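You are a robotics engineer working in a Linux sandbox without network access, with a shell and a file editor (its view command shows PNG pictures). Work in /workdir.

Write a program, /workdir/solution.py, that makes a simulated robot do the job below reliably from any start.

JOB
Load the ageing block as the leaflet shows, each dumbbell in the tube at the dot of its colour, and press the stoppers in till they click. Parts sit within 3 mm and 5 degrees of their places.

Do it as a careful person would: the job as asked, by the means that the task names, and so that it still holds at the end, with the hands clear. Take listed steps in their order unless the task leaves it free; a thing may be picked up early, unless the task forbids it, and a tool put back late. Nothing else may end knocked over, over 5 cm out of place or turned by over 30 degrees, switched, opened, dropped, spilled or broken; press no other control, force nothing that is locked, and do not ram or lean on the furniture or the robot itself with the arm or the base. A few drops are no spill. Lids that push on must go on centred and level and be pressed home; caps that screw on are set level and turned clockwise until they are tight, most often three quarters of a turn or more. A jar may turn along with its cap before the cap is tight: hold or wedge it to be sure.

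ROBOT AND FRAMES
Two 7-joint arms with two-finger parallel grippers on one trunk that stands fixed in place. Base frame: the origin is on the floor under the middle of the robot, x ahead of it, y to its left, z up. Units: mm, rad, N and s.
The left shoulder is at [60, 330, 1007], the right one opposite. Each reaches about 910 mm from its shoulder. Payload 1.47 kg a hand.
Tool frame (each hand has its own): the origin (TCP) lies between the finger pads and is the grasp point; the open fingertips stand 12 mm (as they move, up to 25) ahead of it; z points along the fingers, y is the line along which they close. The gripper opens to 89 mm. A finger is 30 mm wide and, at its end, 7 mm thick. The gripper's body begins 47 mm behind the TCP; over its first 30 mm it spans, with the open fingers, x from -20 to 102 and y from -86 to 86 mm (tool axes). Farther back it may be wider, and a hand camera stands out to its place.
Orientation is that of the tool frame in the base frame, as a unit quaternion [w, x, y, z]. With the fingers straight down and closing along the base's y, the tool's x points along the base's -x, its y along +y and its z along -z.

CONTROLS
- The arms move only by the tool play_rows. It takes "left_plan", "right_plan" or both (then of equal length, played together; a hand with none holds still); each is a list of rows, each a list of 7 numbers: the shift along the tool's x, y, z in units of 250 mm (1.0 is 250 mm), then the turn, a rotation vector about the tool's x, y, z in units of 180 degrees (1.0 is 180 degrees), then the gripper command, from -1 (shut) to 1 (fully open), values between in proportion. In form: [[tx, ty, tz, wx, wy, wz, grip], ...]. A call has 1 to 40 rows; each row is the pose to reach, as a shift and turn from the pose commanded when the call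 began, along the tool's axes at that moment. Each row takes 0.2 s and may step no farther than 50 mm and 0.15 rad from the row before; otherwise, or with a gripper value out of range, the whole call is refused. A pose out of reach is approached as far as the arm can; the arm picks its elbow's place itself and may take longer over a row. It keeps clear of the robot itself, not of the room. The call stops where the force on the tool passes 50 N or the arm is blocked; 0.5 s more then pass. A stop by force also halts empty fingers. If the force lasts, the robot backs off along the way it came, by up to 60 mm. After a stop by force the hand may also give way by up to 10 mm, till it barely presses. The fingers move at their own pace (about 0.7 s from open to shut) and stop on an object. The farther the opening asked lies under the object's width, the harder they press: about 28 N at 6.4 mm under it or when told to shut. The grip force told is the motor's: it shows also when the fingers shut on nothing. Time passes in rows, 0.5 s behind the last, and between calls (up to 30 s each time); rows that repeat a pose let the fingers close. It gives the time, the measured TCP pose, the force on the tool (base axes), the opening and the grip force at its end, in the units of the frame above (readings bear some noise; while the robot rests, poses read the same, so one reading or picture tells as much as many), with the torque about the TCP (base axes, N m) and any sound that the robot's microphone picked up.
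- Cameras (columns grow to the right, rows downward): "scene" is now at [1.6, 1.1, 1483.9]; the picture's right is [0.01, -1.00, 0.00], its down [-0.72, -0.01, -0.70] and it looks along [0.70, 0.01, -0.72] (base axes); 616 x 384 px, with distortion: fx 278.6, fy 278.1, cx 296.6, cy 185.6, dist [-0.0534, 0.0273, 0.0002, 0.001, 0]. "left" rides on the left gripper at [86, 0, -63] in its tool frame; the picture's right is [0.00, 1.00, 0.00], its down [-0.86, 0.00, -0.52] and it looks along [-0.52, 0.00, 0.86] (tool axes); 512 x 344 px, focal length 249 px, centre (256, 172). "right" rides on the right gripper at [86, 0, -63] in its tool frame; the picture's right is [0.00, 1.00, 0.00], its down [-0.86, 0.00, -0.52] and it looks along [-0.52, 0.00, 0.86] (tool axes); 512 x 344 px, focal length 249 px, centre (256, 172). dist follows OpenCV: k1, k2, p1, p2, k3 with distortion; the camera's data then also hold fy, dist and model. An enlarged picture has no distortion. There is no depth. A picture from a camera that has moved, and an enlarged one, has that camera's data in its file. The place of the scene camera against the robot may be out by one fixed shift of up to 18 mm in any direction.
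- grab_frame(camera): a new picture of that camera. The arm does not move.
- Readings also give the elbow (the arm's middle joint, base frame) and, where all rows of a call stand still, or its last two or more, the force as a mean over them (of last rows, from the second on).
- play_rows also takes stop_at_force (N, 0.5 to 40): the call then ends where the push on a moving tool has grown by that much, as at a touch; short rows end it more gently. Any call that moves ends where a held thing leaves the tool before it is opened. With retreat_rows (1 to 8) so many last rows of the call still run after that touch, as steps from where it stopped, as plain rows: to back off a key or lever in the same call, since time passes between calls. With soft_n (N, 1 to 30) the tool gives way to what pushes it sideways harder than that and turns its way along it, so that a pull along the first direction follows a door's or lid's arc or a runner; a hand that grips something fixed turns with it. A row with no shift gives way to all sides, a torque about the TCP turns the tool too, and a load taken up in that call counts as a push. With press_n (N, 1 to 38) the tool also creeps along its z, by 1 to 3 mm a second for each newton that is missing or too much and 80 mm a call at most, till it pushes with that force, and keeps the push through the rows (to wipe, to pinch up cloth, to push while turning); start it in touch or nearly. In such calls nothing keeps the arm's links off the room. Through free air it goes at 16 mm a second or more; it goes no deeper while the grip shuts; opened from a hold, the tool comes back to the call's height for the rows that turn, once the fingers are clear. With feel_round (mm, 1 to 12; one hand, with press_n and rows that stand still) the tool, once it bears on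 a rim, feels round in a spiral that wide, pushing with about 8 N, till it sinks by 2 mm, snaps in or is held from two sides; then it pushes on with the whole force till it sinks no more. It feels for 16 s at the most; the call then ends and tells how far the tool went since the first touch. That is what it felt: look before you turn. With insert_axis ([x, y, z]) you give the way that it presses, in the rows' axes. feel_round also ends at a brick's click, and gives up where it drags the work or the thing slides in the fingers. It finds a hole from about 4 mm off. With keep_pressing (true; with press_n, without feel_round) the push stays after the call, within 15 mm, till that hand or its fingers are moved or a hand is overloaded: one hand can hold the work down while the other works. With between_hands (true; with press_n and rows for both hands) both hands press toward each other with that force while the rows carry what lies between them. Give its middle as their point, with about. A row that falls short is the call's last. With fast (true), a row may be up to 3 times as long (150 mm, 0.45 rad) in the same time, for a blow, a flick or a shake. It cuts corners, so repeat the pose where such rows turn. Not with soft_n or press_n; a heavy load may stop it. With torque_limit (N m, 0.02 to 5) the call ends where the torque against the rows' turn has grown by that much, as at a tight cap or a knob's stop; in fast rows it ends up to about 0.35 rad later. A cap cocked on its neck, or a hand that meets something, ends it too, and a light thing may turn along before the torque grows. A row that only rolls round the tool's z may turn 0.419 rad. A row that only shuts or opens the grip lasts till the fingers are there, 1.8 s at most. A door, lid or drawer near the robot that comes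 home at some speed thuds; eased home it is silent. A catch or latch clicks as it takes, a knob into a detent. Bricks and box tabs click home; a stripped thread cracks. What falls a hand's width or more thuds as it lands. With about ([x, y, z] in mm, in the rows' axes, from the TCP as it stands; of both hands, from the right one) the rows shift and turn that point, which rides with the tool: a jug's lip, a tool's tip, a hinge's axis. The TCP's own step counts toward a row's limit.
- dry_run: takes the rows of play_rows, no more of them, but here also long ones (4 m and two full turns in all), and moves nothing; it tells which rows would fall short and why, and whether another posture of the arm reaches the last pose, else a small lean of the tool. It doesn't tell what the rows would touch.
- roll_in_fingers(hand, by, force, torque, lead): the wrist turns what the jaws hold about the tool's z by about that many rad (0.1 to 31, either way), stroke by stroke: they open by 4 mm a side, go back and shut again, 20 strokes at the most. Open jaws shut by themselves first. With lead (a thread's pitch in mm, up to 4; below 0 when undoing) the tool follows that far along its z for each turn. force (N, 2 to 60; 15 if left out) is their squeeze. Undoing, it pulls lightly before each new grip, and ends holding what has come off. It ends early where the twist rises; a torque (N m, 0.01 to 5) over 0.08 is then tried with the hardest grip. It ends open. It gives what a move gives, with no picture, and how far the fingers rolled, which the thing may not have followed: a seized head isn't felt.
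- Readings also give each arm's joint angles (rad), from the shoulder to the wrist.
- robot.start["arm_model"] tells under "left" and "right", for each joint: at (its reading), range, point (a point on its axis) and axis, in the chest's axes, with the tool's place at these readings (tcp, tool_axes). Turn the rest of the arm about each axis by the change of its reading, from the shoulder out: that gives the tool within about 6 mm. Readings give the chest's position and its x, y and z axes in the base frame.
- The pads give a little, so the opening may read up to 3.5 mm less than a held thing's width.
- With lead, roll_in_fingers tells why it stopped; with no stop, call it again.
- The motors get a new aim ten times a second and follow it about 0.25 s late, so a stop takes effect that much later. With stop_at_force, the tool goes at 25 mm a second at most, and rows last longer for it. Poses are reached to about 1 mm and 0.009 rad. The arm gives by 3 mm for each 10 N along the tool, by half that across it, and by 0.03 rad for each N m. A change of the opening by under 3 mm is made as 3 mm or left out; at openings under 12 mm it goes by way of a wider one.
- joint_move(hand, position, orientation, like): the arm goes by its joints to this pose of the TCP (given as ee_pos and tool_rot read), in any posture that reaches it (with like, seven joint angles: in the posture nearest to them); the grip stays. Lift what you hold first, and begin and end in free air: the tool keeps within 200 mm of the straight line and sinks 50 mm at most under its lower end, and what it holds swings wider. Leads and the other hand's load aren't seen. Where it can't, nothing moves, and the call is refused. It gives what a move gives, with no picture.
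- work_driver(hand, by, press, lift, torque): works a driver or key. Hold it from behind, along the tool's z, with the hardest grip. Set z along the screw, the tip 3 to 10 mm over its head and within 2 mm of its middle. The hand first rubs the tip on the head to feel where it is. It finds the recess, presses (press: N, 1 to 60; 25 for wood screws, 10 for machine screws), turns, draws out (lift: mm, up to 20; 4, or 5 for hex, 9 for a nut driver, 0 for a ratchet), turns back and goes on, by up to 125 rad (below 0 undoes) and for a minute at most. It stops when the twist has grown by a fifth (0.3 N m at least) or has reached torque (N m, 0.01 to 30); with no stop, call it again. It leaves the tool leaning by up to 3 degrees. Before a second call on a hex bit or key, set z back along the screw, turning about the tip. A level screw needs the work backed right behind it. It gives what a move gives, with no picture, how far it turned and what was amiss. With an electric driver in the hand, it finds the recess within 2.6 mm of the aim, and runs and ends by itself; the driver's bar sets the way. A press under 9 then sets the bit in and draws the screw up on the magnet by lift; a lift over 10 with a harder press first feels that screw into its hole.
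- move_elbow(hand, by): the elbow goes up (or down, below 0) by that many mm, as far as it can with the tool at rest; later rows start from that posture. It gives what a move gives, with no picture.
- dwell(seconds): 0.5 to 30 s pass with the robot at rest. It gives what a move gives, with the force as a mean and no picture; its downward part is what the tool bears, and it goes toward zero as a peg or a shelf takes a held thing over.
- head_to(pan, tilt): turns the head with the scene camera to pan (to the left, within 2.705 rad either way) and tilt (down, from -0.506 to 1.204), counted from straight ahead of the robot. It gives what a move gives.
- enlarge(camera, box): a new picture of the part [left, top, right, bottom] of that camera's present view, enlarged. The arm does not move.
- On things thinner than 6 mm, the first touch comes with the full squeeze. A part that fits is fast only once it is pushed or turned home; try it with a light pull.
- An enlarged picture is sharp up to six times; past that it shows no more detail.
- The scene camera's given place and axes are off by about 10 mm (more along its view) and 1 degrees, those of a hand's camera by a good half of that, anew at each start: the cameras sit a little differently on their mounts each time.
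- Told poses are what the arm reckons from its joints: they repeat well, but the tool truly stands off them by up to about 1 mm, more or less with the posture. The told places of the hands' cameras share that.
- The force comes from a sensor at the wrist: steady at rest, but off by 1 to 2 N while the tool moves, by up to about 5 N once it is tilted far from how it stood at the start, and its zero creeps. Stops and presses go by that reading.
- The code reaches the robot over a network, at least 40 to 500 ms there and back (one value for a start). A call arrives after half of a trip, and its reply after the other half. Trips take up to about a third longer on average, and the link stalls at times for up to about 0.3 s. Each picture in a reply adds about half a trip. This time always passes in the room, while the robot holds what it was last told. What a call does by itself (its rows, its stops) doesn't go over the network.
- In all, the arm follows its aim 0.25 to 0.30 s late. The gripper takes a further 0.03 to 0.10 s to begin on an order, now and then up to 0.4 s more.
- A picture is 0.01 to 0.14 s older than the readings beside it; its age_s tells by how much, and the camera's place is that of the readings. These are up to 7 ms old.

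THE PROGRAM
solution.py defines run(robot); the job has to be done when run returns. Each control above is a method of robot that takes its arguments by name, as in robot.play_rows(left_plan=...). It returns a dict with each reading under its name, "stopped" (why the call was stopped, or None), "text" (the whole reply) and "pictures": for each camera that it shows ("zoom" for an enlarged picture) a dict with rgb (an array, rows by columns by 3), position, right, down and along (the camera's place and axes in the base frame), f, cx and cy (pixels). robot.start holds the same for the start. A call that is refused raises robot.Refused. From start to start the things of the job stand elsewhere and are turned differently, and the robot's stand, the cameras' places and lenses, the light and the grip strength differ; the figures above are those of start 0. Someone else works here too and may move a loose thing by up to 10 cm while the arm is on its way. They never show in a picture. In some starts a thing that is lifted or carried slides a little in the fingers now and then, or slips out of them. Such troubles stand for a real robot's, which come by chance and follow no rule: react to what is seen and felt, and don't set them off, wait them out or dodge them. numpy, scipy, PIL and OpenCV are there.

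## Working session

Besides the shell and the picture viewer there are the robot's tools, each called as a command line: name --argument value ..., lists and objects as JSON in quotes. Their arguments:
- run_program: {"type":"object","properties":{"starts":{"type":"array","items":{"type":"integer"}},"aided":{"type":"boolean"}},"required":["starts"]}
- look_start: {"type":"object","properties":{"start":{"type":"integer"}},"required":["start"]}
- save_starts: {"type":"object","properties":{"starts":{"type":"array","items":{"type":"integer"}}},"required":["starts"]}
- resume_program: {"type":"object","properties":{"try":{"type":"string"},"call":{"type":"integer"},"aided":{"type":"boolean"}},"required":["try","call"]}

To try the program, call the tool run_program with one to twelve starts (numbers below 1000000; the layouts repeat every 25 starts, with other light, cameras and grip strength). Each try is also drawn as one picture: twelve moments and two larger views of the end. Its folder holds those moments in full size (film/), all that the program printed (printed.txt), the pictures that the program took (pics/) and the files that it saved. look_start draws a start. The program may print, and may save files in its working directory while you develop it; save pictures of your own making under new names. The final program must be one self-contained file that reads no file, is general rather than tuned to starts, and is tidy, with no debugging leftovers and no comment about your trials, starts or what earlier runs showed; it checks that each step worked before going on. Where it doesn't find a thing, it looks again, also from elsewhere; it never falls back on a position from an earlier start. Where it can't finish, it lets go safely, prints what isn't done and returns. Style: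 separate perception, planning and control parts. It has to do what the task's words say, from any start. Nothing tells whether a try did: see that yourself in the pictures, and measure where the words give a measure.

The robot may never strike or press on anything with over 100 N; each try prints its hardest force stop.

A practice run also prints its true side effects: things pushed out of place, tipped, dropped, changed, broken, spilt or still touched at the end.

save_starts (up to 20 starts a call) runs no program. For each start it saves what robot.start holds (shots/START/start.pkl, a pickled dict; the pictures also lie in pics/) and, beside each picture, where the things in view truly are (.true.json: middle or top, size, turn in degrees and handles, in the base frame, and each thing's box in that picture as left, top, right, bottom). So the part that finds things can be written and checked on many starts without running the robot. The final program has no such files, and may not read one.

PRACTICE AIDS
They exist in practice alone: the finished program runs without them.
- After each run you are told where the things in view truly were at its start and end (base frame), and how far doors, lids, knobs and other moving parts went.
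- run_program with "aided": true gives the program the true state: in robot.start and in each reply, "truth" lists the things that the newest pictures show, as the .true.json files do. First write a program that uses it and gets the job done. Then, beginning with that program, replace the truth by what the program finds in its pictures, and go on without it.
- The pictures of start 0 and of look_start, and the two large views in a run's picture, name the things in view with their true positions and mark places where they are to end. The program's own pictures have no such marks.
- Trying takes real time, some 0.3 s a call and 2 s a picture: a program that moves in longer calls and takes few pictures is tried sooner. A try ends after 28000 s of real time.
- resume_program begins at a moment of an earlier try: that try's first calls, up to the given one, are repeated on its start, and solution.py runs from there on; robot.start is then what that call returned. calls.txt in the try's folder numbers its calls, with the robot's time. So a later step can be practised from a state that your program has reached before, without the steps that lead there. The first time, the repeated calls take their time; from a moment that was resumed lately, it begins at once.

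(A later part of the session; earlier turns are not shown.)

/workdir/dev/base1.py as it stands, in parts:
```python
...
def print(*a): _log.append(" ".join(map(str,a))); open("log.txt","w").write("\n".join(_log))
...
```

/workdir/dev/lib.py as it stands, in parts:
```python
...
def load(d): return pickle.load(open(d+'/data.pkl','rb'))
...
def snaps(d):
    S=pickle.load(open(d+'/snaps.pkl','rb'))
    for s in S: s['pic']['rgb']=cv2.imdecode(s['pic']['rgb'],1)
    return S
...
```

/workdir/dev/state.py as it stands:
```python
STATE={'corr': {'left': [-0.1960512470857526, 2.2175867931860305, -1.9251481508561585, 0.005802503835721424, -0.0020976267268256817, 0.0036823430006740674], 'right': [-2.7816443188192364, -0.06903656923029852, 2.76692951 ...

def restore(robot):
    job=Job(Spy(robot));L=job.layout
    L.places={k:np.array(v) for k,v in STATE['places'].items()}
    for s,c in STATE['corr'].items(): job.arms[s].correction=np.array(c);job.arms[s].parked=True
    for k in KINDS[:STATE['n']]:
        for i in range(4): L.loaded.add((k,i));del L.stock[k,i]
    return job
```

```bash
cd /workdir; cat src/e_job.py
```

```text
class Surveyor:
    """Looks with the hands' cameras and keeps the layout up to date."""

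    def __init__(self, arms, layout):
        self.arms, self.layout = arms, layout

    def use(self, side):
        """One arm works at a time."""
        for arm in self.arms.values():
            if arm.side != side:
                arm.park()
        return self.arms[side]

    def look_down(self, target, distance, swing=0.0, plumb=False):
        """Brings the camera that gets there best over a target."""
        views = {side: plan_view(side, target, distance, self.layout.obstacles(), swing, plumb) for side in SIDES}
        side = min(SIDES, key=lambda side: views[side][1] + flat_distance(target, SHOULDERS[side]) / 1000)
        arm, pose = self.use(side), views[side][0]
        with suppress(Setback):
            arm.swing_to(backed_off(pose, CLEAR_HEIGHT))
            arm.go(pose)
        arm.rest_force()
        return arm

    def survey(self):
        for arm in self.arms.values():
            arm.unfold()
        self.find_block()
        bench = np.mean([self.calibrate(side) for side in SIDES])
        block = self.layout.places["block"]
        block[2] = bench
        for name, usual in (("tray", -1), ("rack", 1)):
            self.find(name, [np.array([WORK_SPOT[0], block[1] + usual * y, bench]) for y in (280, 170, 420, -280)])

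    def find_block(self):
        """A first, rough place of the block, and with it the height of the bench."""
        for side, y in (("left", 110), ("right", -110), ("left", 300), ("right", -300)):
            arm = self.use(side)
            arm.move(Pose(np.array([WORK_SPOT[0] - 50, y, 1200]), tool_axes(-0.3 * np.sign(y), PLUMB_VIEW)))
            view = arm.look()
            place, score = max((search(view, FIXTURES["block"], WORK_SPOT + [0, y, z], 260, 3, ALL_ROUND)
                                for z in (-20, 0, 20)), key=lambda found: found[1])
            log('block', place, score)
            if score > 0.65:
                self.layout.places["block"] = place
                return
        raise Setback("the block wasn't found")

    def calibrate(self, side):
        """Finds how a hand's camera sits on its mount, from views of the block; gives the height of the bench."""
        for _ in range(ATTEMPTS):
            arm, block, views, places = self.use(side), self.layout.places["block"], [], []
            for pose in plan_calibration(side, block[:3] + BLOCK_TOP * UP, self.layout.obstacles()):
                arm.move(pose)
                arm.rest_force()
                view = arm.look()
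                rough = search(view, FIXTURES["block"], block[:3], 35, 2, block[3] + np.radians(np.arange(-6, 7, 2)))[0]
                place, share = refine(view, BLOCK_FACE, rough, free=(0, 1, 2, 3))
                if share > 0.6:
                    views.append(view)
                    places.append(place)
            arm.park()
            if len(views) >= 6:
                correction, block, misfit = calibrate(views, places)
                log('cal', side, len(views), correction[:3], correction[3:] * 1e3, block, '%.2f' % misfit)
                if misfit < 0.25:
                    arm.correction, self.layout.places["block"] = correction, block
                    return block[2]
            self.find_block()
        raise Setback("the cameras couldn't be set right")

    def find(self, name, spots):
        """Seeks a fixture from over each spot in turn and measures it from straight above; gives that view."""
        for spot in spots:
            for _ in range(3):
                view = self.look_down(spot + BLOCK_TOP * UP, 280).look()
                place = see_fixture(view, name, spot)
                if place is None:
                    break
                if flat_distance(place[:3], spot) < 40:
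                    self.layout.places[name] = place
                    return view
                spot = place[:3]
        raise Setback(f"the {name} wasn't found")

    def find_again(self, name):
        known = self.layout.places[name][:3]
        return self.find(name, [known + shift for shift in ([0, 0, 0], [0, 100, 0], [0, -100, 0], [-70, 0, 0])])

    def pair_colours(self):
        """For each hole the slot of the dumbbell that has its dot's colour."""
        view = self.find_again("rack")
        tabs = [view.colour(in_base(self.layout.places["rack"], row(np.linspace(-4, 4, 9), 0) + top))
                for (kind, _), top in self.layout.stock.items() if kind is DUMBBELL]
        view = self.find_again("block")
        dots = [view.colour(in_base(self.layout.places["block"], rings(4, dot + BLOCK_TOP * UP).points)) for dot in DOTS]
        log('colours', match_colours(dots, tabs), *np.round(dots), *np.round(tabs))
        return match_colours(dots, tabs)

    def follow(self, arm, name):
        """Measures a fixture from where the hand is, so that the hand's own errors drop out."""
        place = follow_fixture(arm.look(), name, self.layout.places[name])
        if place is None:
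            raise Setback(f"the {name} isn't where it was")
        self.layout.places[name] = place

    def locate(self, arm, kind, top, yaw=0.0):
        return see_part(arm.look_closely(top, kind.width + 40), kind, top, 6, yaw)

    def look_into_tube(self, seat):
        """The dumbbell's top against its seat and the way that it leans, or None."""
        for swing in (0.0, 0.6):
            arm = self.look_down(self.layout.seat_top(DUMBBELL, seat), 190, swing, plumb=True)
            self.follow(arm, "block")
            middle = self.layout.seat_top(DUMBBELL, seat)
            seen = see_dumbbell(arm.look_closely(middle, 45), middle)
            if seen:
                return seen[0] - middle, seen[1]
        return None

    def is_seated(self, kind, seat):
        if kind is DUMBBELL:
            return self.look_into_tube(seat) is not None
        arm = self.look_down(self.layout.seat_top(kind, seat), 170)
        self.follow(arm, "block")
        return self.locate(arm, kind, self.layout.seat_top(kind, seat)) is not None

    def find_part(self, kind, slot):
        """Seeks a part in its slot and then all round it, on its board and on the bench."""
        self.find_again(kind.board)
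        board, known = self.layout.places[kind.board], self.layout.stock_top(kind, slot)
        others = [self.layout.stock_top(*part) for part in self.layout.stock if part[0] is kind and part[1] != slot]
        others += [self.layout.seat_top(*part) for part in self.layout.loaded if part[0] is kind]
        for shift in ([0, 0, 0], [0, 80, 0], [0, -80, 0], [-70, 0, 0], [60, 0, 0]):
            arm = self.look_down(known + shift, 230)
            top = self.locate(arm, kind, known, board[3])
            if top is None:
                view = arm.look()
                top = see_part(view, kind, known, 130, board[3], others)
                if top is not None:
                    on_board = (abs((top - board[:3]) @ turn(board[3] * UP))[:2] < BOARD_SIZE / 2).all()
                    height = self.layout.bench + (kind.stock_top if on_board else kind.length)
                    sight = (top - view.position) * (height - view.position[2]) / (top - view.position)[2]
                    top = self.locate(arm, kind, view.position + sight, board[3])
            if top is not None:
                self.layout.note_stock(kind, slot, top)
                return True
        return False


class Handling:
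    """What one hand does with one part."""

    def __init__(self, surveyor, grasp, kind, slot):
        self.surveyor, self.layout, self.arm = surveyor, surveyor.layout, surveyor.use(grasp.side)
        self.grasp, self.kind, self.slot = grasp, kind, slot

    def holds(self):
        width = self.grasp.width
        return self.arm.grip < width and max(width - 3, 1.5) < self.arm.opening < width + 1.5

    def check_hold(self):
        if not self.holds():
            raise Setback("it isn't in the fingers")

    def pick(self):
        arm, grasp, kind = self.arm, self.grasp, self.kind
        arm.swing_to(backed_off(grasp.raised(self.layout.stock_top(kind, self.slot), 0), CLEAR_HEIGHT))
        self.surveyor.follow(arm, kind.board)
        top = self.layout.stock_top(kind, self.slot)
        arm.grip = grasp.width + SPARE_TO_TAKE
        arm.go(grasp.raised(top, 0), grasp.pose(top + (grasp.depth + 22) * UP, 0))
        top = self.surveyor.locate(arm, kind, top, self.layout.places[kind.board][3])
        if top is None:
            raise Setback("it isn't where it was")
        self.layout.note_stock(kind, self.slot, top)
        arm.settle(grasp.pose(top + (grasp.depth + 4) * UP, 0))
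        if arm.feel_down(grasp.pose(top, 0), 5) > 2.5:
            raise Setback("the fingers met something")
        arm.settle(grasp.pose(top, 0))
        arm.set_grip(grasp.width - 4 if kind is STOPPER else max(grasp.width - 7, 0))
        self.check_hold()
        arm.go(grasp.pose(np.r_[top[:2], self.layout.bench + kind.holder_top + kind.length + grasp.depth], 0), step=4)
        arm.go(grasp.raised(top, 0), step=20)
        self.check_hold()

    def bring(self, top, stage, mouth):
        """Carries the part over a place and sinks till its lower end is a little above the mouth there."""
        self.arm.swing_to(self.grasp.raised(top, stage), step=30)
        if not self.arm.move(self.over(top, stage, mouth), step=8, stop_at_force=6):
            raise Setback("something is in the way")
        self.check_hold()

    def over(self, top, stage, mouth):
        return self.grasp.pose(np.r_[top[:2], self.layout.bench + mouth + self.kind.length + self.grasp.depth], stage)

    def insert(self, top, stage, mouth):
        """Lowers the part home; where it lands on the rim, it tries all round."""
        arm, grasp = self.arm, self.grasp
        for offset in [np.zeros(3)] + [radius * level(k * np.pi / 3) for radius in (2, 4) for k in range(6)]:
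            arm.settle(self.over(top + offset, stage, mouth))
            for force in (4, 8):
                short = arm.feel_down(grasp.pose(top + offset, stage), force)
                log('  insert', offset, force, '%.1f' % short, arm.force)
                if short < 2:
                    break
            self.check_hold()
            if short < grasp.depth - 2:
                return
        raise Setback("it didn't go in")

    def release(self):
        self.arm.set_grip(max(self.grasp.width + SPARE_TO_LEAVE, 12.5))
        self.arm.go(self.arm.pose.shifted((self.grasp.depth + 15) * UP), step=8)

    def drop(self, top):
        """Lets the part go from rest, so that it falls straight."""
        self.arm.settle(self.grasp.pose(top, 1))
        self.arm.rest_force()
        self.release()

    def press(self, top, most):
        """Presses a stopper down with the corners of the fingertips; tells whether it clicked.

        The arm yields sideways under load. That would rock the tube and the dumbbell in it, so it is taken out.
        """
        arm, axes = self.arm, self.grasp.pose(top, 1).axes
        corner = np.array([-PAD_HALF_WIDTH, 0, finger_length(PRESS_OPENING)])
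        arm.set_grip(PRESS_OPENING)
        arm.settle(Pose(top + 4 * UP - axes @ corner, axes))
        zero, start = arm.rest_force(), arm.pose.point(corner)
        sent, shift, loads, drifts = np.zeros(3), -5 * UP, [], []
        for _ in range(20):
            arm.creep(shift)
            sent, force, moved = sent + shift, arm.force - zero, arm.pose.point(corner) - start
            clicked = "snap" in arm.text
            if clicked or force[2] > most or moved[2] < -11:
                break
            loads.append(force[2])
            drifts.append(moved - sent - SIDE_GIVE * force)
            shift = (plan_counter_shift(loads, drifts, force[2] + 3.3) - sent) * FLAT - 3 * UP
        log('  press', clicked, force)
        arm.creep(moved[2] * UP - sent, 3 * UP)
        arm.go(arm.pose.shifted(22 * UP))
        arm.set_grip(self.grasp.width + SPARE_TO_LEAVE)
        return clicked

    def draw_upright(self, top, lean, foot):
        """Sets the held pipe's end lightly on a leaning dumbbell's top and draws that top over the foot."""
        arm = self.arm
        for inward in (2.0, 3.5):
            contact = top - inward * lean + self.kind.length * UP
            arm.settle(self.over(contact, 1, DUMBBELL.mouth))
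            if arm.feel_down(self.grasp.pose(contact + 4 * UP, 1), 3) < 12:
                break
        else:
            raise Setback("the pipe didn't get into the tube")
        zero = arm.rest_force()
        for _ in range(12):
            arm.play([arm.pose.shifted(-0.8 * UP)] * 3)
            if arm.force[2] - zero[2] > 2.2:
                break
        log('  touch', arm.pose.position - self.grasp.pose(contact, 1).position, arm.force - zero)
        self.dbg('touch')
        way = ((foot - top) @ lean) * lean
        arm.play([arm.pose.shifted(way * min(k / 14, 1)) for k in range(1, 18)])
        log('  drawn', way, arm.pose.position - self.grasp.pose(contact, 1).position, arm.force - zero)
        self.dbg('drawn')
        arm.go(arm.pose.shifted(5 * UP), step=0.7)
        self.dbg('lifted')
        arm.go(self.over(foot, 1, DUMBBELL.mouth), step=4)

    def put_back(self):
        """Returns the part to where it was taken from, as deep as it will go."""
        top = self.layout.stock_top(self.kind, self.slot)
        with suppress(Setback):
            self.bring(top, 0, self.kind.holder_top)
            self.surveyor.follow(self.arm, self.kind.board)
        with suppress(Setback):
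            self.insert(self.layout.stock_top(self.kind, self.slot), 0, self.kind.holder_top)
        self.release()

    def rise(self):
        height = self.grasp.raised(np.zeros(3), 0).position[2]
        if self.arm.pose.position[2] < height - 2:
            self.arm.move(self.arm.pose.at_height(height), step=20)

    def finish(self):
        """Leaves the hand empty and clear of everything."""
        if self.holds():
            self.rise()
            self.put_back()
        elif self.arm.grip < self.grasp.width:
            self.arm.set_grip(max(self.arm.opening, self.grasp.width) + SPARE_TO_LEAVE)
        self.rise()


class Job:
    """Loads the block step by step."""

    def __init__(self, robot):
        self.arms = {side: Arm(robot, side) for side in SIDES}
        self.layout = Layout()
        self.surveyor = Surveyor(self.arms, self.layout)
        self.dumbbell_slots, self.slot, self.flaws = [], None, []

    def choose(self, kind, slots, goal):
        """The slot and the grasp that suit best, among those that the arm can really follow."""
        options = [(grasp, slot) for slot in slots for grasp in plan_grasps(self.layout, kind, slot, goal)]
        for grasp, slot in sorted(options, key=lambda option: option[0].cost)[:40]:
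            source = self.layout.stock_top(kind, slot)
            start, end = grasp.raised(source, 0), grasp.raised(goal, 1)
            entry = backed_off(start, CLEAR_HEIGHT)
            if self.arms[grasp.side].can_follow([swing_between(PARKED[grasp.side], entry), entry, start, grasp.pose(source, 0),
                                                 start, swing_between(start, end), end, grasp.pose(goal, 1), end]):
                log(kind.name, slot, f"{grasp.side} t{np.degrees(grasp.tilt):.0f} h{np.degrees(grasp.headings[0]):.0f}>{np.degrees(grasp.headings[1]):.0f} c{grasp.cost:.0f} w{grasp.width} z{grasp.height:.0f}")
                return slot, grasp
            log('  dry run failed', grasp.side, np.degrees(grasp.tilt), np.degrees(grasp.headings))
        raise Setback("no way to reach it")

    @contextmanager
    def holding(self, kind, slots, goal):
        """Picks a part; whatever happens then, the hand ends empty and clear."""
        for arm in self.arms.values():
            arm.park()
        self.slot, grasp = self.choose(kind, slots, goal)
        hand = Handling(self.surveyor, grasp, kind, self.slot)
        try:
            hand.pick()
            yield hand
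        finally:
            hand.finish()

    def slots(self, kind):
        return [slot for other, slot in self.layout.stock if other is kind]

    def goal(self, kind, seat):
        """Where a part's top is when the hand lets go. The fingers can't follow a dumbbell into its tube."""
        top = self.layout.seat_top(kind, seat)
        if kind is DUMBBELL:
            top[2] = self.layout.bench + kind.mouth + 2 + kind.grip_depths[0]
        return top

    def transfer(self, kind, seat):
        slots = [slot for slot in self.slots(kind) if kind is not DUMBBELL or slot == self.dumbbell_slots[seat]]
        with self.holding(kind, slots, self.goal(kind, seat)) as hand:
            hand.bring(self.goal(kind, seat), 1, kind.mouth)
            self.surveyor.follow(hand.arm, "block")
            top = self.goal(kind, seat)
            hand.insert(top, 1, kind.mouth)
            if kind is DUMBBELL:
                hand.drop(top)
                return
            hand.release()
            if kind is STOPPER and not any(hand.press(top, most) for most in (30, 36, 40)):
                self.flaws.append(f"stopper {seat + 1} didn't click")
            seen = self.surveyor.locate(hand.arm, kind, top)
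            if seen is None or flat_distance(seen, top) > 4:
                raise Setback("it isn't seen in its seat")

    def stand_up(self, seat):
        """Checks that a dumbbell stands in its tube, and rights it with the end of a vent pipe if it leans."""
        foot = np.zeros(3)
        for attempt in range(2 * ATTEMPTS + 1):
            seen = self.surveyor.look_into_tube(seat)
            if seen is None:
                raise Setback("it isn't seen in its tube")
            offset, lean = seen
            if not lean.any():
                return
            if attempt == 2 * ATTEMPTS:
                break
            foot = np.clip(foot - 1.8 * lean * (attempt > 0), -3, 3)
            try:
                goal = self.layout.seat_top(DUMBBELL, seat) + VENT.length * UP
                with self.holding(VENT, self.slots(VENT), goal) as hand:
                    hand.bring(goal + offset, 1, DUMBBELL.mouth)
                    self.surveyor.follow(hand.arm, "block")
                    middle = self.layout.seat_top(DUMBBELL, seat)
                    hand.draw_upright(middle + offset, lean, middle + foot)
            except Setback as why:
                log('!! SETBACK stand', why)
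        self.flaws.append(f"dumbbell {seat + 1} leans in its tube")

    def load(self, kind, seat):
        """Brings one part into its seat; after a setback it looks at how things stand and tries again."""
        for _ in range(ATTEMPTS):
            self.slot = None
            try:
                self.transfer(kind, seat)
                slot, seated = self.slot, kind is not DUMBBELL or self.surveyor.is_seated(kind, seat)
            except Setback as why:
                log('!! SETBACK', kind.name, seat, why)
                slot = self.slot
                self.surveyor.find_again("block")
                seated = slot is not None and self.surveyor.is_seated(kind, seat)
            if seated:
                del self.layout.stock[kind, slot]
                self.layout.loaded.add((kind, seat))
                if kind is DUMBBELL:
                    self.stand_up(seat)
                return
            if slot is not None and not self.surveyor.find_part(kind, slot):
                del self.layout.stock[kind, slot]

    def run(self):
        self.surveyor.survey()
        self.dumbbell_slots = self.surveyor.pair_colours()
        for kind in plan_order(self.layout):
            shoulder = SHOULDERS["left" if kind.board == "rack" else "right"]
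            for seat in sorted(range(len(kind.seats)), key=lambda k: -flat_distance(self.layout.seat_top(kind, k), shoulder)):
                if kind in (TUBE, THERMOMETER) or (KINDS[KINDS.index(kind) - 1], seat) in self.layout.loaded:
                    try:
                        self.load(kind, seat)
                    except Setback as why:
                        self.flaws.append(f"{kind.name} {seat + 1}: {why}")

    def wind_up(self):
        for arm in self.arms.values():
            arm.park()
        self.flaws += [f"{kind.name} {seat + 1} isn't loaded" for kind in KINDS for seat in range(len(kind.seats))
                       if (kind, seat) not in self.layout.loaded]
        print("Not done: " + "; ".join(self.flaws) if self.flaws else "The block is loaded.")


def run(robot):
    job = Job(robot)
    try:
        job.run()
    except (Setback, robot.Refused) as why:
        job.flaws.append(str(why))
    job.wind_up()
```

```bash
cd /workdir; cat dev/hook.py; cat dev/sn.py; cat dev/mkstate.py; cat dev/x1.py; ls runs | tail -30
```

```text
# ---- dev instrumentation (truth only used for logging)
import pickle,time,traceback,zlib
np.set_printoptions(precision=2,suppress=True,linewidth=220)
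_logf=open('log.txt','w');RES=[];G={'truth':[],'clock':0,'job':None,'snaps':[]}
def log(*a): _logf.write('%6.1f '%G['clock']+' '.join(map(str,a))+'\n');_logf.flush()
NAMES={TUBE:'ageing tube',DUMBBELL:'small dumbbell',STOPPER:'stopper',VENT:'vent pipe',THERMOMETER:'dial thermometer'}
def near(kind,X):
    t=[t for t in G['truth'] if t['name']==NAMES[kind]]
    return min(t,key=lambda t:np.linalg.norm(np.array(t['centre'])-X)) if t else None
_note=Arm.note
def note(s,reply):
    _note(s,reply);G['truth']=reply.get('truth') or G['truth'];G['clock']=reply['clock'];s.q=reply[s.side+'_joint angles']
    h=[l for l in s.text.split('\n') if 'heard' in l]
    if h and 'snap' not in h[0]: log('   HEARD',h);RES.append('heard')
    if s.stopped and 'as was asked' not in s.stopped: log('   STOPPED',s.stopped,s.pose.position,s.q)
    if 'out of reach' in s.text: log('   SHORT',s.pose.position,s.q)
Arm.note=note
class Spy:
    def __init__(s,r): s._r=r
    def __getattr__(s,n):
        f=getattr(s._r,n)
        if n not in('grab_frame','enlarge'): return f
        def g(**k):
            reply=f(**k);a=G['job'].arms[k['camera']];G['truth']=reply.get('truth') or G['truth']
            for p in reply['pictures'].values():
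                q=dict(p);q['rgb']=cv2.imencode('.png',p['rgb'])[1]
                G['snaps'].append(dict(clock=G['clock'],pic=q,side=a.side,corr=a.correction,truth=G['truth'],pose=(a.pose.position,a.pose.axes),w=a.opening,places={k:v.copy() for k,v in G['job'].layout.places.items()},tag=G.get('tag','')))
            return reply
        return g
def held(h,tag):
    arm,g,kind=h.arm,h.grasp,h.kind
    a,u=grip_offset(g.width,g.depth,g.tilt);c=arm.pose.position-a*level(arm.pose.heading)-(u+kind.length/2)*UP;t=near(kind,c)
    if t:
        d=np.array(t['centre'])-c
        if np.linalg.norm(d)<45:
            log('  held',tag,d,t['tilt'],'w',arm.opening)
            if 4.5<np.linalg.norm(d) or t['tilt']>3: RES.append('slid(%s%.0f/%d)'%(kind.name[:4],d[2],t['tilt']))
def wrap(cls,name,before=None,after=None):
    f=getattr(cls,name)
    def g(s,*a,**k):
        old=G.get('tag','');G['tag']=old+'/'+name+''.join(':'+x.name[:4] for x in a if isinstance(x,Kind) and name=='load')
        try:
            if before: before(s,*a)
            r=f(s,*a,**k)
            if after: after(s,r,*a)
            return r
        finally: G['tag']=old
    setattr(cls,name,g)
def state(kind,seat):
    L=G['job'].layout;c=L.seat_top(kind,seat)-kind.length/2*UP;t=near(kind,c)
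    if t and np.linalg.norm(t['centre']-c)<24: return np.array(t['centre'])-c,t['tilt'],round(wrapped(t['yaw']-np.degrees(L.places['block'][3]),180))
def placed(s,r,kind,seat):
    st=state(kind,seat);log('  placed',kind.name,seat,st)
    if kind in (STOPPER,VENT):
        d=state(DUMBBELL,seat)
        if d and d[1]>3: RES.append('LEANS%d'%seat)
def looked(s,r,seat):
    st=state(DUMBBELL,seat);log('  looked',seat,r,'TRUE',st)
    if 'stand_up' in G['tag']: RES.append(('?' if r is None else 'L' if r[1].any() else 'U')+('%d'%st[1] if st else ''))
def dbg(h,tag):
    t=near(DUMBBELL,h.arm.pose.position)
    if t: log('    ',tag,t['centre'],t['tilt'],t['yaw'])
Handling.dbg=dbg
_log=log
def log(*a):
    _log(*a)
    if str(a[0]).startswith('!!'): RES.append('SB(%s)'%' '.join(map(str,a[1:]))[:40])
wrap(Handling,'insert',before=lambda s,*a:held(s,'insert'));wrap(Job,'load',after=placed);wrap(Surveyor,'look_into_tube',after=looked)
wrap(Job,'stand_up');wrap(Handling,'pick');wrap(Handling,'put_back')
for n in ('follow','locate','find','calibrate','find_part'): wrap(Surveyor,n)
_run=run;_init=Job.__init__
def init(s,r): _init(s,r);G['job']=s
Job.__init__=init
def closing(robot):
    job=G['job'];L=job.layout;b=L.places['block'];mid=in_base(b,np.array([-23,8,70.]));G['tag']='closing';opts=[]
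    for y in (150,300,450,600):
        for side,sg in zip(SIDES,(1,-1)):
            p=np.array([400.,sg*y,1080.]);h=np.arctan2(*(mid-p)[1::-1]);opts.append((abs(abs(wrapped(h-b[3],np.pi))-0.75),side,Pose(p,tool_axes(h,np.radians(76)))))
    for c,side,pose in sorted(opts,key=lambda o:o[0]):
        arm=job.arms[side]
        if arm.can_follow([pose]):
            arm.move(pose);arm.rest_force();arm.look()
            for k in range(4): arm.look_closely(L.seat_top(DUMBBELL,k)-10*UP,70)
            arm.park();break
    G['truth']=robot.grab_frame(camera='scene').get('truth') or []
    RES.append('END%s'%[(lambda st:st and (st[1],round(float(np.hypot(*st[0][:2])))))(state(DUMBBELL,k)) for k in range(4)])
def run(robot):
    try:
        _run(Spy(robot));closing(robot)
    except Exception as e: log(traceback.format_exc());print('EXC',repr(e)[:80])
    pickle.dump(G['snaps'],open('snaps.pkl','wb'))
    print(*RES,'t=%.0f'%G['clock'])
exec(open('dev/lib.py').read())
S=snaps(sys.argv[1]);sel=[s for s in S if eval(sys.argv[4],{'t':s['clock'],'g':s['tag']})]
sheet([img(s,float(sys.argv[3])) for s in sel[:24]],int(sys.argv[2]))
# usage: mkstate.py RUNDIR clock loaded_kinds  -> dev/state.py (embedded state for resume)
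exec(open('dev/lib.py').read())
S=[s for s in snaps(sys.argv[1]) if s['clock']<=float(sys.argv[2])]
corr={s['side']:s['corr'].tolist() for s in S}
open('dev/state.py','w').write('STATE=%r\n'%dict(corr=corr,places={k:v.tolist() for k,v in S[-1]['places'].items()},n=int(sys.argv[3]))+'''
def restore(robot):
    job=Job(Spy(robot));L=job.layout
    L.places={k:np.array(v) for k,v in STATE['places'].items()}
    for s,c in STATE['corr'].items(): job.arms[s].correction=np.array(c);job.arms[s].parked=True
    for k in KINDS[:STATE['n']]:
        for i in range(4): L.loaded.add((k,i));del L.stock[k,i]
    return job
''')
WATCH={}
def tell(tag):
    if 'seat' not in WATCH: return
    L=G['job'].layout;s=WATCH['seat'];o=[]
    for k in (DUMBBELL,TUBE,STOPPER):
        c=L.seat_top(k,s)-k.length/2*UP;t=near(k,c)
        o.append((t['centre'],t['tilt']) if t and flat_distance(t['centre'],c)<15 else None)
    log('     ',tag,*o)
_play=Arm.play
def play(s,path,**o):
    r=_play(s,path,**o);tell('%s %s F%s w%.1f'%(G.get('tag','')[-8:],s.pose.position,s.force,s.opening));return r
Arm.play=play
def watch(h,top,*a):
    L=h.layout;WATCH['seat']=int(np.argmin([flat_distance(L.seat_top(TUBE,k),top) for k in range(4)]))
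    r=h.arm.robot._r;c=L.seat_top(DUMBBELL,WATCH['seat'])
    for cam in ('scene','right','left'):
        G['truth']=r.grab_frame(camera=cam)['truth'];t=near(DUMBBELL,c)
        if t and flat_distance(t['centre'],c)<15: log('seen by',cam);break
wrap(Handling,'insert',before=watch);wrap(Handling,'release');wrap(Handling,'press');wrap(Handling,'finish',before=lambda *a:WATCH.clear())
def run(robot):
    job=restore(robot)
    try:
        for seat in range(2): job.load(STOPPER,seat)
    except Exception as e: log(traceback.format_exc());print('EXC',repr(e)[:80])
    pickle.dump(G['snaps'],open('snaps.pkl','wb'));print(*RES,'t=%.0f'%G['clock'])
017_start11
017_start25
017_start26
017_start27
017_start28
017_start29
017_start32
017_start33
018_start30
018_start34
019_start30
019_start34
020_start30
020_start34
021_start34
022_start34
023_start34
024_start34
025_start50
025_start51
025_start52
025_start53
025_start54
025_start56
025_start57
025_start58
025_start60
025_start61
026_start51
027_start51
```

```bash
cd /workdir; ls runs/025_start56; grep -n -E "LEANS|SETBACK|press|stopper [0-9]|dumbbell [0-9] |END" runs/025_start56/log.txt | cut -c1-220 | head -80
```

```text
calls.txt
film
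film.png
log.txt
pics
printed.txt
snaps.pkl
solution.py
41: 319.4 dumbbell 2 left t40 h4>-70 c1 w12.3 z1033
68: 462.6   placed dumbbell 0 (array([ 1.04, -0.84, -0.4 ]), 0, -3)
69: 468.0 dumbbell 0 left t31 h4>-70 c1 w12.3 z1033
81: 516.6   placed dumbbell 1 (array([-0.08, -0.01, -0.4 ]), 0, 0)
82: 521.9 dumbbell 3 left t31 h4>-70 c1 w12.3 z1033
94: 572.1   placed dumbbell 2 (array([-1.96, -2.56,  0.6 ]), 0, -1)
95: 577.3 dumbbell 1 left t31 h4>-70 c1 w12.3 z1033
107: 633.0   placed dumbbell 3 (array([ 0.9 , -0.47, -0.4 ]), 0, 0)
108: 639.7 stopper 0 right t40 h20>25 c0 w34 z987
115: 682.9 !! SETBACK stopper 0 the block isn't where it was
121: 719.4 stopper 0 right t40 h25>30 c0 w34 z987
128: 761.8 !! SETBACK stopper 0 the block isn't where it was
134: 800.3 stopper 0 right t40 h25>30 c0 w34 z987
141: 842.7 !! SETBACK stopper 0 the block isn't where it was
147: 877.9 stopper 0 right t40 h25>30 c0 w34 z987
154: 921.5 !! SETBACK stopper 0 the block isn't where it was
160: 952.1   placed stopper 0 None
161: 957.4 stopper 0 right t31 h20>25 c0 w34 z987
167:1014.2   press True [ 0.59  0.34 21.15]
169:1023.8   placed stopper 1 (array([ 1.08,  0.72, -0.9 ]), 0, 54)
170:1031.0 stopper 1 right t31 h15>25 c0 w34 z1002
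176:1080.1   press True [ 0.29 -0.24 20.35]
178:1089.5   placed stopper 2 (array([ 1.45,  0.71, -0.9 ]), 0, 60)
179:1094.7 stopper 2 right t31 h15>30 c0 w34 z1002
185:1145.4   press True [-0.05  0.11 19.57]
187:1154.4   placed stopper 3 (array([ 2.29,  0.85, -0.9 ]), 0, 65)
```

```bash
cd /workdir; cat dev/lib.py; sed -n 1,60p runs/025_start56/log.txt | cut -c1-200; echo ...; sed -n 69,82p runs/025_start56/log.txt | cut -c1-200;  sed -n 158,230p runs/025_start56/log.txt | cut -c1-200; cat runs/025_start56/printed.txt
```

```text
import pickle,glob,sys,time
for f in ('a_head','b_see','c_plan'): exec(open(f'/workdir/src/{f}.py').read())
np.set_printoptions(precision=2,suppress=True,linewidth=220)
def log(*a): pass
def load(d): return pickle.load(open(d+'/data.pkl','rb'))
def tr(T,n): return sorted([t for t in T if t['name']==n and t['centre'][1]<620],key=lambda t:-t['centre'][1])
def draw(view,shape,sc=2,col=(0,255,0),im=None):
    if im is None: im=cv2.resize(view.rgb[...,::-1].astype('u1'),None,fx=sc,fy=sc,interpolation=cv2.INTER_CUBIC)
    for p in view.project(shape.points): cv2.circle(im,tuple(int(round(v)) for v in (p+.5)*sc-.5),1 if sc>1 else 0,col,-1)
    return im
def sheet(ims,cols,name='pics/s.png'):
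    ims=list(ims)
    while len(ims)%cols: ims.append(ims[0]*0)
    cv2.imwrite('/workdir/'+name,np.vstack([np.hstack(ims[i:i+cols]) for i in range(0,len(ims),cols)]))
def snaps(d):
    S=pickle.load(open(d+'/snaps.pkl','rb'))
    for s in S: s['pic']['rgb']=cv2.imdecode(s['pic']['rgb'],1)
    return S
def view(s): return View(s['pic'],s['corr'])
def img(s,sc=1):
    im=cv2.resize(np.ascontiguousarray(s['pic']['rgb'][...,::-1]),None,fx=sc,fy=sc,interpolation=cv2.INTER_AREA if sc<1 else cv2.INTER_CUBIC)
    cv2.putText(im,'%.0f %s'%(s['clock'],s['tag'][-32:]),(4,16),0,.5,(0,255,255),1);return im
   9.5 block [649.    14.   830.     3.49] 1.1080244779586792
  46.6 cal left 9 [-7.03  2.95  1.46] [ 1.05 -6.7  -3.66] [649.01  24.99 829.74   3.49] 0.08
  82.5 cal right 9 [-4.7   0.41  8.42] [-0.07  3.05  4.36] [648.19  24.62 831.06   3.49] 0.09
  87.0   see tray [ 643.47 -224.23  830.4     4.37] 1.07 0.87 [0.15 0.66]
  96.7   see rack [639.43 337.4  830.4    4.78] 0.78 0.86 [-0.01  0.62]
 103.3   see rack [639.54 337.82 830.4    4.78] 0.80 0.87 [0.   0.65]
 111.4   see block [648.99  24.83 830.4    3.49] 1.16 0.99 [0.21 0.19]
 111.4 colours [2, 0, 3, 1] [255. 189. 197.] [131. 185. 228.] [243. 206.  84.] [ 96. 155. 111.] [121. 167. 204.] [ 94. 144. 108.] [231. 169. 178.] [225. 193.  90.]
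 117.8 tube 1 left t31 h5>-15 c0 w30 z1080
 123.5   track rack [0.99 1.56 0.   0.  ] 0.89/0.89 0.91
 126.9   locate tube [-0.84 -1.95  0.  ] 0.65 0.55
 149.8   track block [ 0.14 -0.22  0.    0.  ] 0.46/0.46 0.42
 149.8   held insert [ 0.79 -0.35 -0.71] 1 w 30.1
 159.7   insert [0. 0. 0.] 4 0.2 [ 0.7  0.6 -0.7]
 162.5   locate tube [-0.9  -0.17  0.  ] 0.80 0.59
 164.2   placed tube 0 (array([ 0.01,  0.47, -0.4 ]), 0, 54)
 169.5 tube 0 left t31 h5>-5 c0 w30 z1080
 174.5   track rack [-0.52 -1.34  0.   -0.  ] 0.90/0.90 0.80
 177.4   locate tube [-0.64 -0.44  0.  ] 0.65 0.59
 200.7   track block [-0.04  0.24  0.   -0.  ] 0.74/0.74 0.62
 200.7   held insert [ 1.5   0.18 -0.71] 1 w 30.1
 210.6   insert [0. 0. 0.] 4 0.0 [0.3 0.6 1. ]
 213.4   locate tube [-0.13 -0.83  0.  ] 0.84 0.59
 215.2   placed tube 1 (array([ 1.05, -0.66, -0.4 ]), 0, 64)
 220.2 tube 2 left t31 h5>-5 c0 w30 z1080
 224.5   track rack [-0.03 -0.5   0.   -0.  ] 0.95/0.95 0.83
 227.7   locate tube [-0.12  0.35  0.  ] 0.63 0.57
 250.5   track block [-0.16  0.05  0.   -0.  ] 0.87/0.87 0.68
 250.5   held insert [ 0.1   0.38 -0.81] 0 w 30.1
 260.8   insert [0. 0. 0.] 4 0.8 [0.1 0.6 1.3]
 263.6   locate tube [-0.35  0.28  0.  ] 0.84 0.61
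 265.4   placed tube 2 (array([ 0.23,  0.31, -0.4 ]), 0, 64)
 270.7 tube 3 left t31 h-5>-5 c0 w30 z1080
 274.4   track rack [-0.   -0.15  0.    0.  ] 0.88/0.88 0.74
 277.3   locate tube [-0.27  0.27  0.  ] 0.66 0.59
 299.8   track block [ 0.14  0.08  0.   -0.  ] 1.01/1.01 0.78
 299.8   held insert [ 1.1  -0.02 -0.81] 0 w 29.7
 309.7   insert [0. 0. 0.] 4 0.8 [0.5 0.4 0.4]
 312.4   locate tube [-0.   -1.02  0.  ] 0.85 0.58
 314.2   placed tube 3 (array([ 1.1 , -0.77, -0.4 ]), 0, 74)
 319.4 dumbbell 2 left t40 h4>-70 c1 w12.3 z1033
 321.9   track rack [-0.52  0.29  0.   -0.  ] 0.99/0.99 0.87
 325.1   locate dumbbell [0.03 0.04 0.  ] 1.20 0.90
 341.4   track block [0.52 0.01 0.   0.  ] 0.83/0.83 0.74
 341.4   held insert [-0.02 -1.41 -1.34] 1 w 12.2
 351.5   insert [0. 0. 0.] 4 0.1 [-0.3 -0.1 -1.1]
 364.0   track block [-0.65 -0.15  0.    0.  ] 0.68/0.68 0.64
 364.0   dumbbell [ 0.21 -0.14 -0.07] [ 2.07 -5.18 -0.  ] 101.8125
 364.0   looked 0 (array([ 2.81, -8.55, -0.  ]), array([ 0.26, -0.97, -0.  ])) TRUE (array([ 3.2 , -4.71, -0.4 ]), 6, -3)
 368.0   track block [ 0.2  -0.01  0.    0.  ] 0.71/0.71 0.65
 368.0   dumbbell [ 0.21 -0.14 -0.07] [ 1.88 -5.22 -0.  ] 102.25
 368.0   looked 0 (array([ 2.52, -8.65, -0.  ]), array([ 0.26, -0.97, -0.  ])) TRUE (array([ 3.02, -4.79, -0.4 ]), 6, -3)
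 376.1 vent pipe 0 right t40 h15>25 c0 w7 z1047
 381.2   track tray [-0.13 -0.05  0.   -0.  ] 0.82/0.82 0.62
 386.0   locate vent pipe [-0.47  0.7   0.  ] 1.24 0.97
 405.1   track block [-1.01 -0.72  0.   -0.  ] 0.33/0.33 0.36
 422.9   touch [-0.27  0.46 -0.34] [ 0.08 -0.34  3.27]
 422.9      touch [747.0, 46.0, 879.0] 6 -163.0
 426.9   drawn [-2.33  8.71  0.  ] [-2.77  9.56 -0.24] [-0.14 -0.16  3.4 ]
 426.9      drawn [745.0, 51.0, 879.0] 1 -163.0
...
 468.0 dumbbell 0 left t31 h4>-70 c1 w12.3 z1033
 470.1   track rack [ 0.01  0.27  0.   -0.  ] 1.04/1.04 0.91
 472.7   locate dumbbell [-0.1  -0.09  0.  ] 1.19 0.94
 490.0   track block [ 0.19 -0.27  0.    0.  ] 0.80/0.80 0.73
 490.0   held insert [-0.2   0.3  -0.98] 0 w 12.2
 500.1   insert [0. 0. 0.] 4 -0.3 [-0.3 -0.3 -0.7]
 512.8   track block [-0.24  0.05  0.   -0.  ] 0.92/0.92 0.74
 512.8   dumbbell [-0.22  0.01  0.21] [-0.92  0.32 -0.  ] 47.0
 512.8   looked 1 (array([-0.92,  0.32, -0.  ]), array([0., 0., 0.])) TRUE (array([ 0.11,  0.36, -0.4 ]), 0, 0)
 516.6   track block [0.19 0.36 0.   0.  ] 0.91/0.91 0.77
 516.6   dumbbell [-0.22  0.01  0.21] [-0.9   0.33 -0.  ] 47.5625
 516.6   looked 1 (array([-0.9 ,  0.33, -0.  ]), array([0., 0., 0.])) TRUE (array([-0.08, -0.01, -0.4 ]), 0, 0)
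 516.6   placed dumbbell 1 (array([-0.08, -0.01, -0.4 ]), 0, 0)
 521.9 dumbbell 3 left t31 h4>-70 c1 w12.3 z1033
 946.4   see tray [ 643.17 -223.89  830.4     4.37] 1.06 0.83 [0.1  0.66]
 952.1   locate stopper [0.47 1.37 0.  ] 1.17 1.00
 952.1   placed stopper 0 None
 957.4 stopper 0 right t31 h20>25 c0 w34 z987
 963.5   track tray [-0.04  0.35  0.   -0.  ] 0.97/0.97 0.78
 968.0   locate stopper [-0.15 -0.49  0.  ] 1.13 0.99
 983.7   track block [-1.12 -0.56  0.    0.  ] 0.55/0.55 0.51
 983.7   held insert [ 1.71  0.45 -1.35] 1 w 33.2
 989.7   insert [0. 0. 0.] 4 1.5 [0.7 0.4 1.8]
1014.2   press True [ 0.59  0.34 21.15]
1023.8   locate stopper [-0.56  0.47  0.  ] 1.09 0.98
1023.8   placed stopper 1 (array([ 1.08,  0.72, -0.9 ]), 0, 54)
1031.0 stopper 1 right t31 h15>25 c0 w34 z1002
1036.1   track tray [-0.11 -0.43  0.    0.  ] 1.08/1.08 0.86
1038.9   locate stopper [-0.04  0.62  0.  ] 1.14 1.00
1053.8   track block [-0.37  0.12  0.   -0.  ] 0.72/0.72 0.60
1053.8   held insert [ 1.41  1.65 -0.55] 0 w 33.6
1056.7   insert [0. 0. 0.] 4 1.2 [0.3 0.6 1.9]
1080.1   press True [ 0.29 -0.24 20.35]
1088.5   locate stopper [0.11 0.79 0.  ] 1.13 0.98
1089.5   placed stopper 2 (array([ 1.45,  0.71, -0.9 ]), 0, 60)
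1094.7 stopper 2 right t31 h15>30 c0 w34 z1002
1098.2   track tray [ 0.18  0.79  0.   -0.  ] 1.02/1.02 0.81
1101.2   locate stopper [-0.34 -0.23  0.  ] 1.15 1.00
1117.7   track block [ 0.19 -0.14  0.   -0.  ] 0.92/0.92 0.74
1117.7   held insert [ 1.7   1.68 -1.25] 1 w 33.6
1123.9   insert [0. 0. 0.] 4 1.5 [0.2 0.6 1.1]
1145.4   press True [-0.05  0.11 19.57]
1153.3   locate stopper [-0.36  0.62  0.  ] 1.12 0.98
1154.4   placed stopper 3 (array([ 2.29,  0.85, -0.9 ]), 0, 65)
1159.3 vent pipe 0 right t31 h15>25 c0 w7 z1047
1163.6   track tray [ 0.07 -0.98  0.   -0.  ] 0.83/0.83 0.64
1166.8   locate vent pipe [-0.13  0.74  0.  ] 1.11 0.94
1185.1   track block [ 0.11 -0.03  0.    0.  ] 0.64/0.64 0.62
1185.1   held insert [1.68 1.64 0.48] 0 w 6.6
1193.1   insert [0. 0. 0.] 4 -0.6 [ 0.3  0.8 -0.6]
1195.7   locate vent pipe [-0.13  1.52  0.  ] 1.07 0.90
1196.8   placed vent pipe 1 (array([ 1.16,  1.79, -1.4 ]), 0, 54)
1202.4 vent pipe 1 right t31 h15>25 c0 w7 z1084
1206.5   track tray [ 0.16 -0.4   0.    0.  ] 1.07/1.07 0.84
1210.1   locate vent pipe [-0.65  1.44  0.  ] 1.07 0.94
1231.6   track block [ 0.14  0.02  0.   -0.  ] 0.82/0.82 0.74
1231.6   held insert [1.78 0.64 0.48] 0 w 6.6
1239.6   insert [0. 0. 0.] 4 0.0 [ 0.3  0.9 -0.3]
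1242.2   locate vent pipe [0.02 1.22 0.  ] 1.11 0.86
1243.7   placed vent pipe 2 (array([ 2.02,  0.86, -1.4 ]), 0, 56)
1248.9 vent pipe 2 right t31 h10>25 c0 w7 z1084
1252.5   track tray [0.05 0.71 0.   0.  ] 1.03/1.03 0.81
1255.9   locate vent pipe [-0.55  0.86  0.  ] 1.11 0.92
1275.7   track block [-0.09 -0.03  0.    0.  ] 0.99/0.99 0.83
1275.7   held insert [ 1.18  0.34 -0.02] 0 w 6.6
1283.5   insert [0. 0. 0.] 4 -0.2 [ 0.3  0.7 -0.6]
1286.1   locate vent pipe [-0.29  1.43  0.  ] 1.00 0.85
1287.6   placed vent pipe 3 (array([ 1.13,  1.9 , -1.4 ]), 0, 66)
1292.7 thermometer 0 right t31 h5>25 c0 w36 z1085
1295.8   track tray [-0.55 -0.07  0.   -0.  ] 1.02/1.02 0.82
1299.6   locate thermometer [-0.25  0.02  0.  ] 0.91 0.58
1323.8   track block [ 0.2   0.52  0.   -0.  ] 0.65/0.65 0.57
1323.8   held insert [ 1.9   1.48 -1.6 ] 1 w 36.0
1332.1   insert [0. 0. 0.] 4 1.0 [-0.4  0.1  2.4]
1334.6   locate thermometer [-1.73 -1.64  0.  ] 1.00 0.70
1336.9   placed thermometer 0 (array([ 1.17, -0.18, -0.9 ]), 2, 71)
Not done: stopper 1 isn't loaded; vent pipe 1 isn't loaded
L6 U0 U0 U0 U0 SB(stopper 0 the block isn't where it was) SB(stopper 0 the block isn't where it was) SB(stopper 0 the block isn't where it was) SB(stopper 0 the block isn't where it was) LEANS1 LEANS1 END[(0, 2), (6, 4), (0, 3), (0, 1)] t=1350
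```

```bash
cd /workdir; cat > dev/when.py <<'E'
# usage: when.py RUNDIR name x y radius  -> changes in truth of the thing near (x,y)
exec(open('dev/lib.py').read())
S=pickle.load(open(sys.argv[1]+'/snaps.pkl','rb'));n=sys.argv[2];p=np.array([float(sys.argv[3]),float(sys.argv[4])]);last=None
for s in S:
    o=[(t['centre'],t['tilt'],t['yaw']) for t in s['truth'] if t['name']==n and np.linalg.norm(np.array(t['centre'][:2])-p)<float(sys.argv[5])]
    if o and o!=last: print('%.0f'%s['clock'],s['tag'][-40:],o)
    if o: last=o
    elif len(sys.argv)>6: print('%.0f'%s['clock'],'-')
E
python3 dev/when.py runs/025_start56 "small dumbbell" 697 34 20; python3 dev/when.py runs/025_start56 "ageing tube" 697 34 20;  python3 dev/when.py runs/025_start56 "stopper" 697 34 20; sed -n 108,120p runs/025_start56/log.txt | cut -c1-200
```

```text
490 /load:dumb/follow [([697.0, 34.0, 983.0], 0, -160.0)]
513 /load:dumb/look_into_tube/follow [([697.0, 34.0, 879.0], 0, -160.0)]
1024 /load:stop/locate [([695.0, 38.0, 879.0], 6, -160.0)]
201 /load:tube/follow [([698.0, 34.0, 960.0], 1, -96.0)]
213 /load:tube/locate [([698.0, 33.0, 888.0], 0, -96.0)]
1024 /load:stop/locate [([697.0, 34.0, 888.0], 0, -96.0)]
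984 /load:stop/follow [([698.0, 35.0, 961.0], 1, -105.0)]
1024 /load:stop/locate [([697.0, 34.0, 939.0], 0, -106.0)]
 639.7 stopper 0 right t40 h20>25 c0 w34 z987
 644.7   track tray [ 0.29 -0.39  0.   -0.  ] 0.96/0.96 0.83
 648.0   locate stopper [-0.37  0.36  0.  ] 1.22 0.97
 664.3   track block [-0.17 -0.66  0.    0.01] 0.21/0.21 0.22
 673.0   track tray [-0.97  0.65  0.    0.  ] 0.36/0.36 0.31
 673.0   held insert [ 0.33  0.37 -0.05] 0 w 33.2
 678.7   insert [0. 0. 0.] 4 0.1 [0.4 1.3 0. ]
 682.9 !! SETBACK stopper 0 the block isn't where it was
 692.5   see block [649.03  24.64 830.4    3.49] 1.19 0.99 [0.2 0.2]
 698.4   track block [0.15 0.46 0.   0.  ] 0.97/0.97 0.77
 698.4   locate stopper [ 3.62 -3.42  0.  ] 0.31 0.31
 709.6   see tray [ 643.29 -223.83  830.4     4.37] 1.06 0.85 [0.12 0.66]
 715.0   locate stopper [-1.94  0.43  0.  ] 1.23 1.00
```

```bash
cd /workdir; python3 dev/when.py runs/025_start56 "small dumbbell" 697 34 20 x | tr '\n' ';' | cut -c1-1500; echo; python3 dev/sn.py runs/025_start56 3 1 "t in [x for x in [t] if 660<x<700 or 980<x<1030]"; grep -n " 98[0-9]\.\| 99[0-9]\.\|10[01][0-9]\.[0-9]" runs/025_start56/calls.txt | cut -c1-200 | head -50
```

```text
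10 -;15 -;18 -;21 -;24 -;28 -;31 -;35 -;38 -;40 -;53 -;56 -;58 -;62 -;65 -;69 -;72 -;75 -;78 -;87 -;97 -;103 -;111 -;124 -;127 -;150 -;162 -;174 -;177 -;201 -;213 -;224 -;228 -;250 -;264 -;274 -;277 -;300 -;312 -;322 -;325 -;341 -;364 -;364 -;368 -;368 -;381 -;386 -;405 -;439 -;463 -;463 -;470 -;473 -;490 /load:dumb/follow [([697.0, 34.0, 983.0], 0, -160.0)];513 /load:dumb/look_into_tube/follow [([697.0, 34.0, 879.0], 0, -160.0)];1024 /load:stop/locate [([695.0, 38.0, 879.0], 6, -160.0)];

722:722 980.7 s play_rows
723:723 982.6 s play_rows
724:724 983.7 s play_rows
725:725 983.7 s grab_frame
726:726 984.7 s play_rows
727:727 985.5 s play_rows
728:728 986.3 s play_rows
729:729 987.1 s play_rows
730:730 989.7 s play_rows
731:731 990.7 s play_rows
732:732 992.1 s play_rows
733:733 993.1 s play_rows
734:734 993.9 s play_rows
735:735 994.6 s play_rows
736:736 995.4 s play_rows
737:737 996.2 s play_rows
738:738 997.4 s play_rows
739:739 1000.0 s play_rows
740:740 1002.2 s play_rows
741:741 1004.2 s play_rows
742:742 1006.2 s play_rows
743:743 1008.2 s play_rows
744:744 1010.2 s play_rows
745:745 1012.2 s play_rows
746:746 1014.2 s play_rows
```

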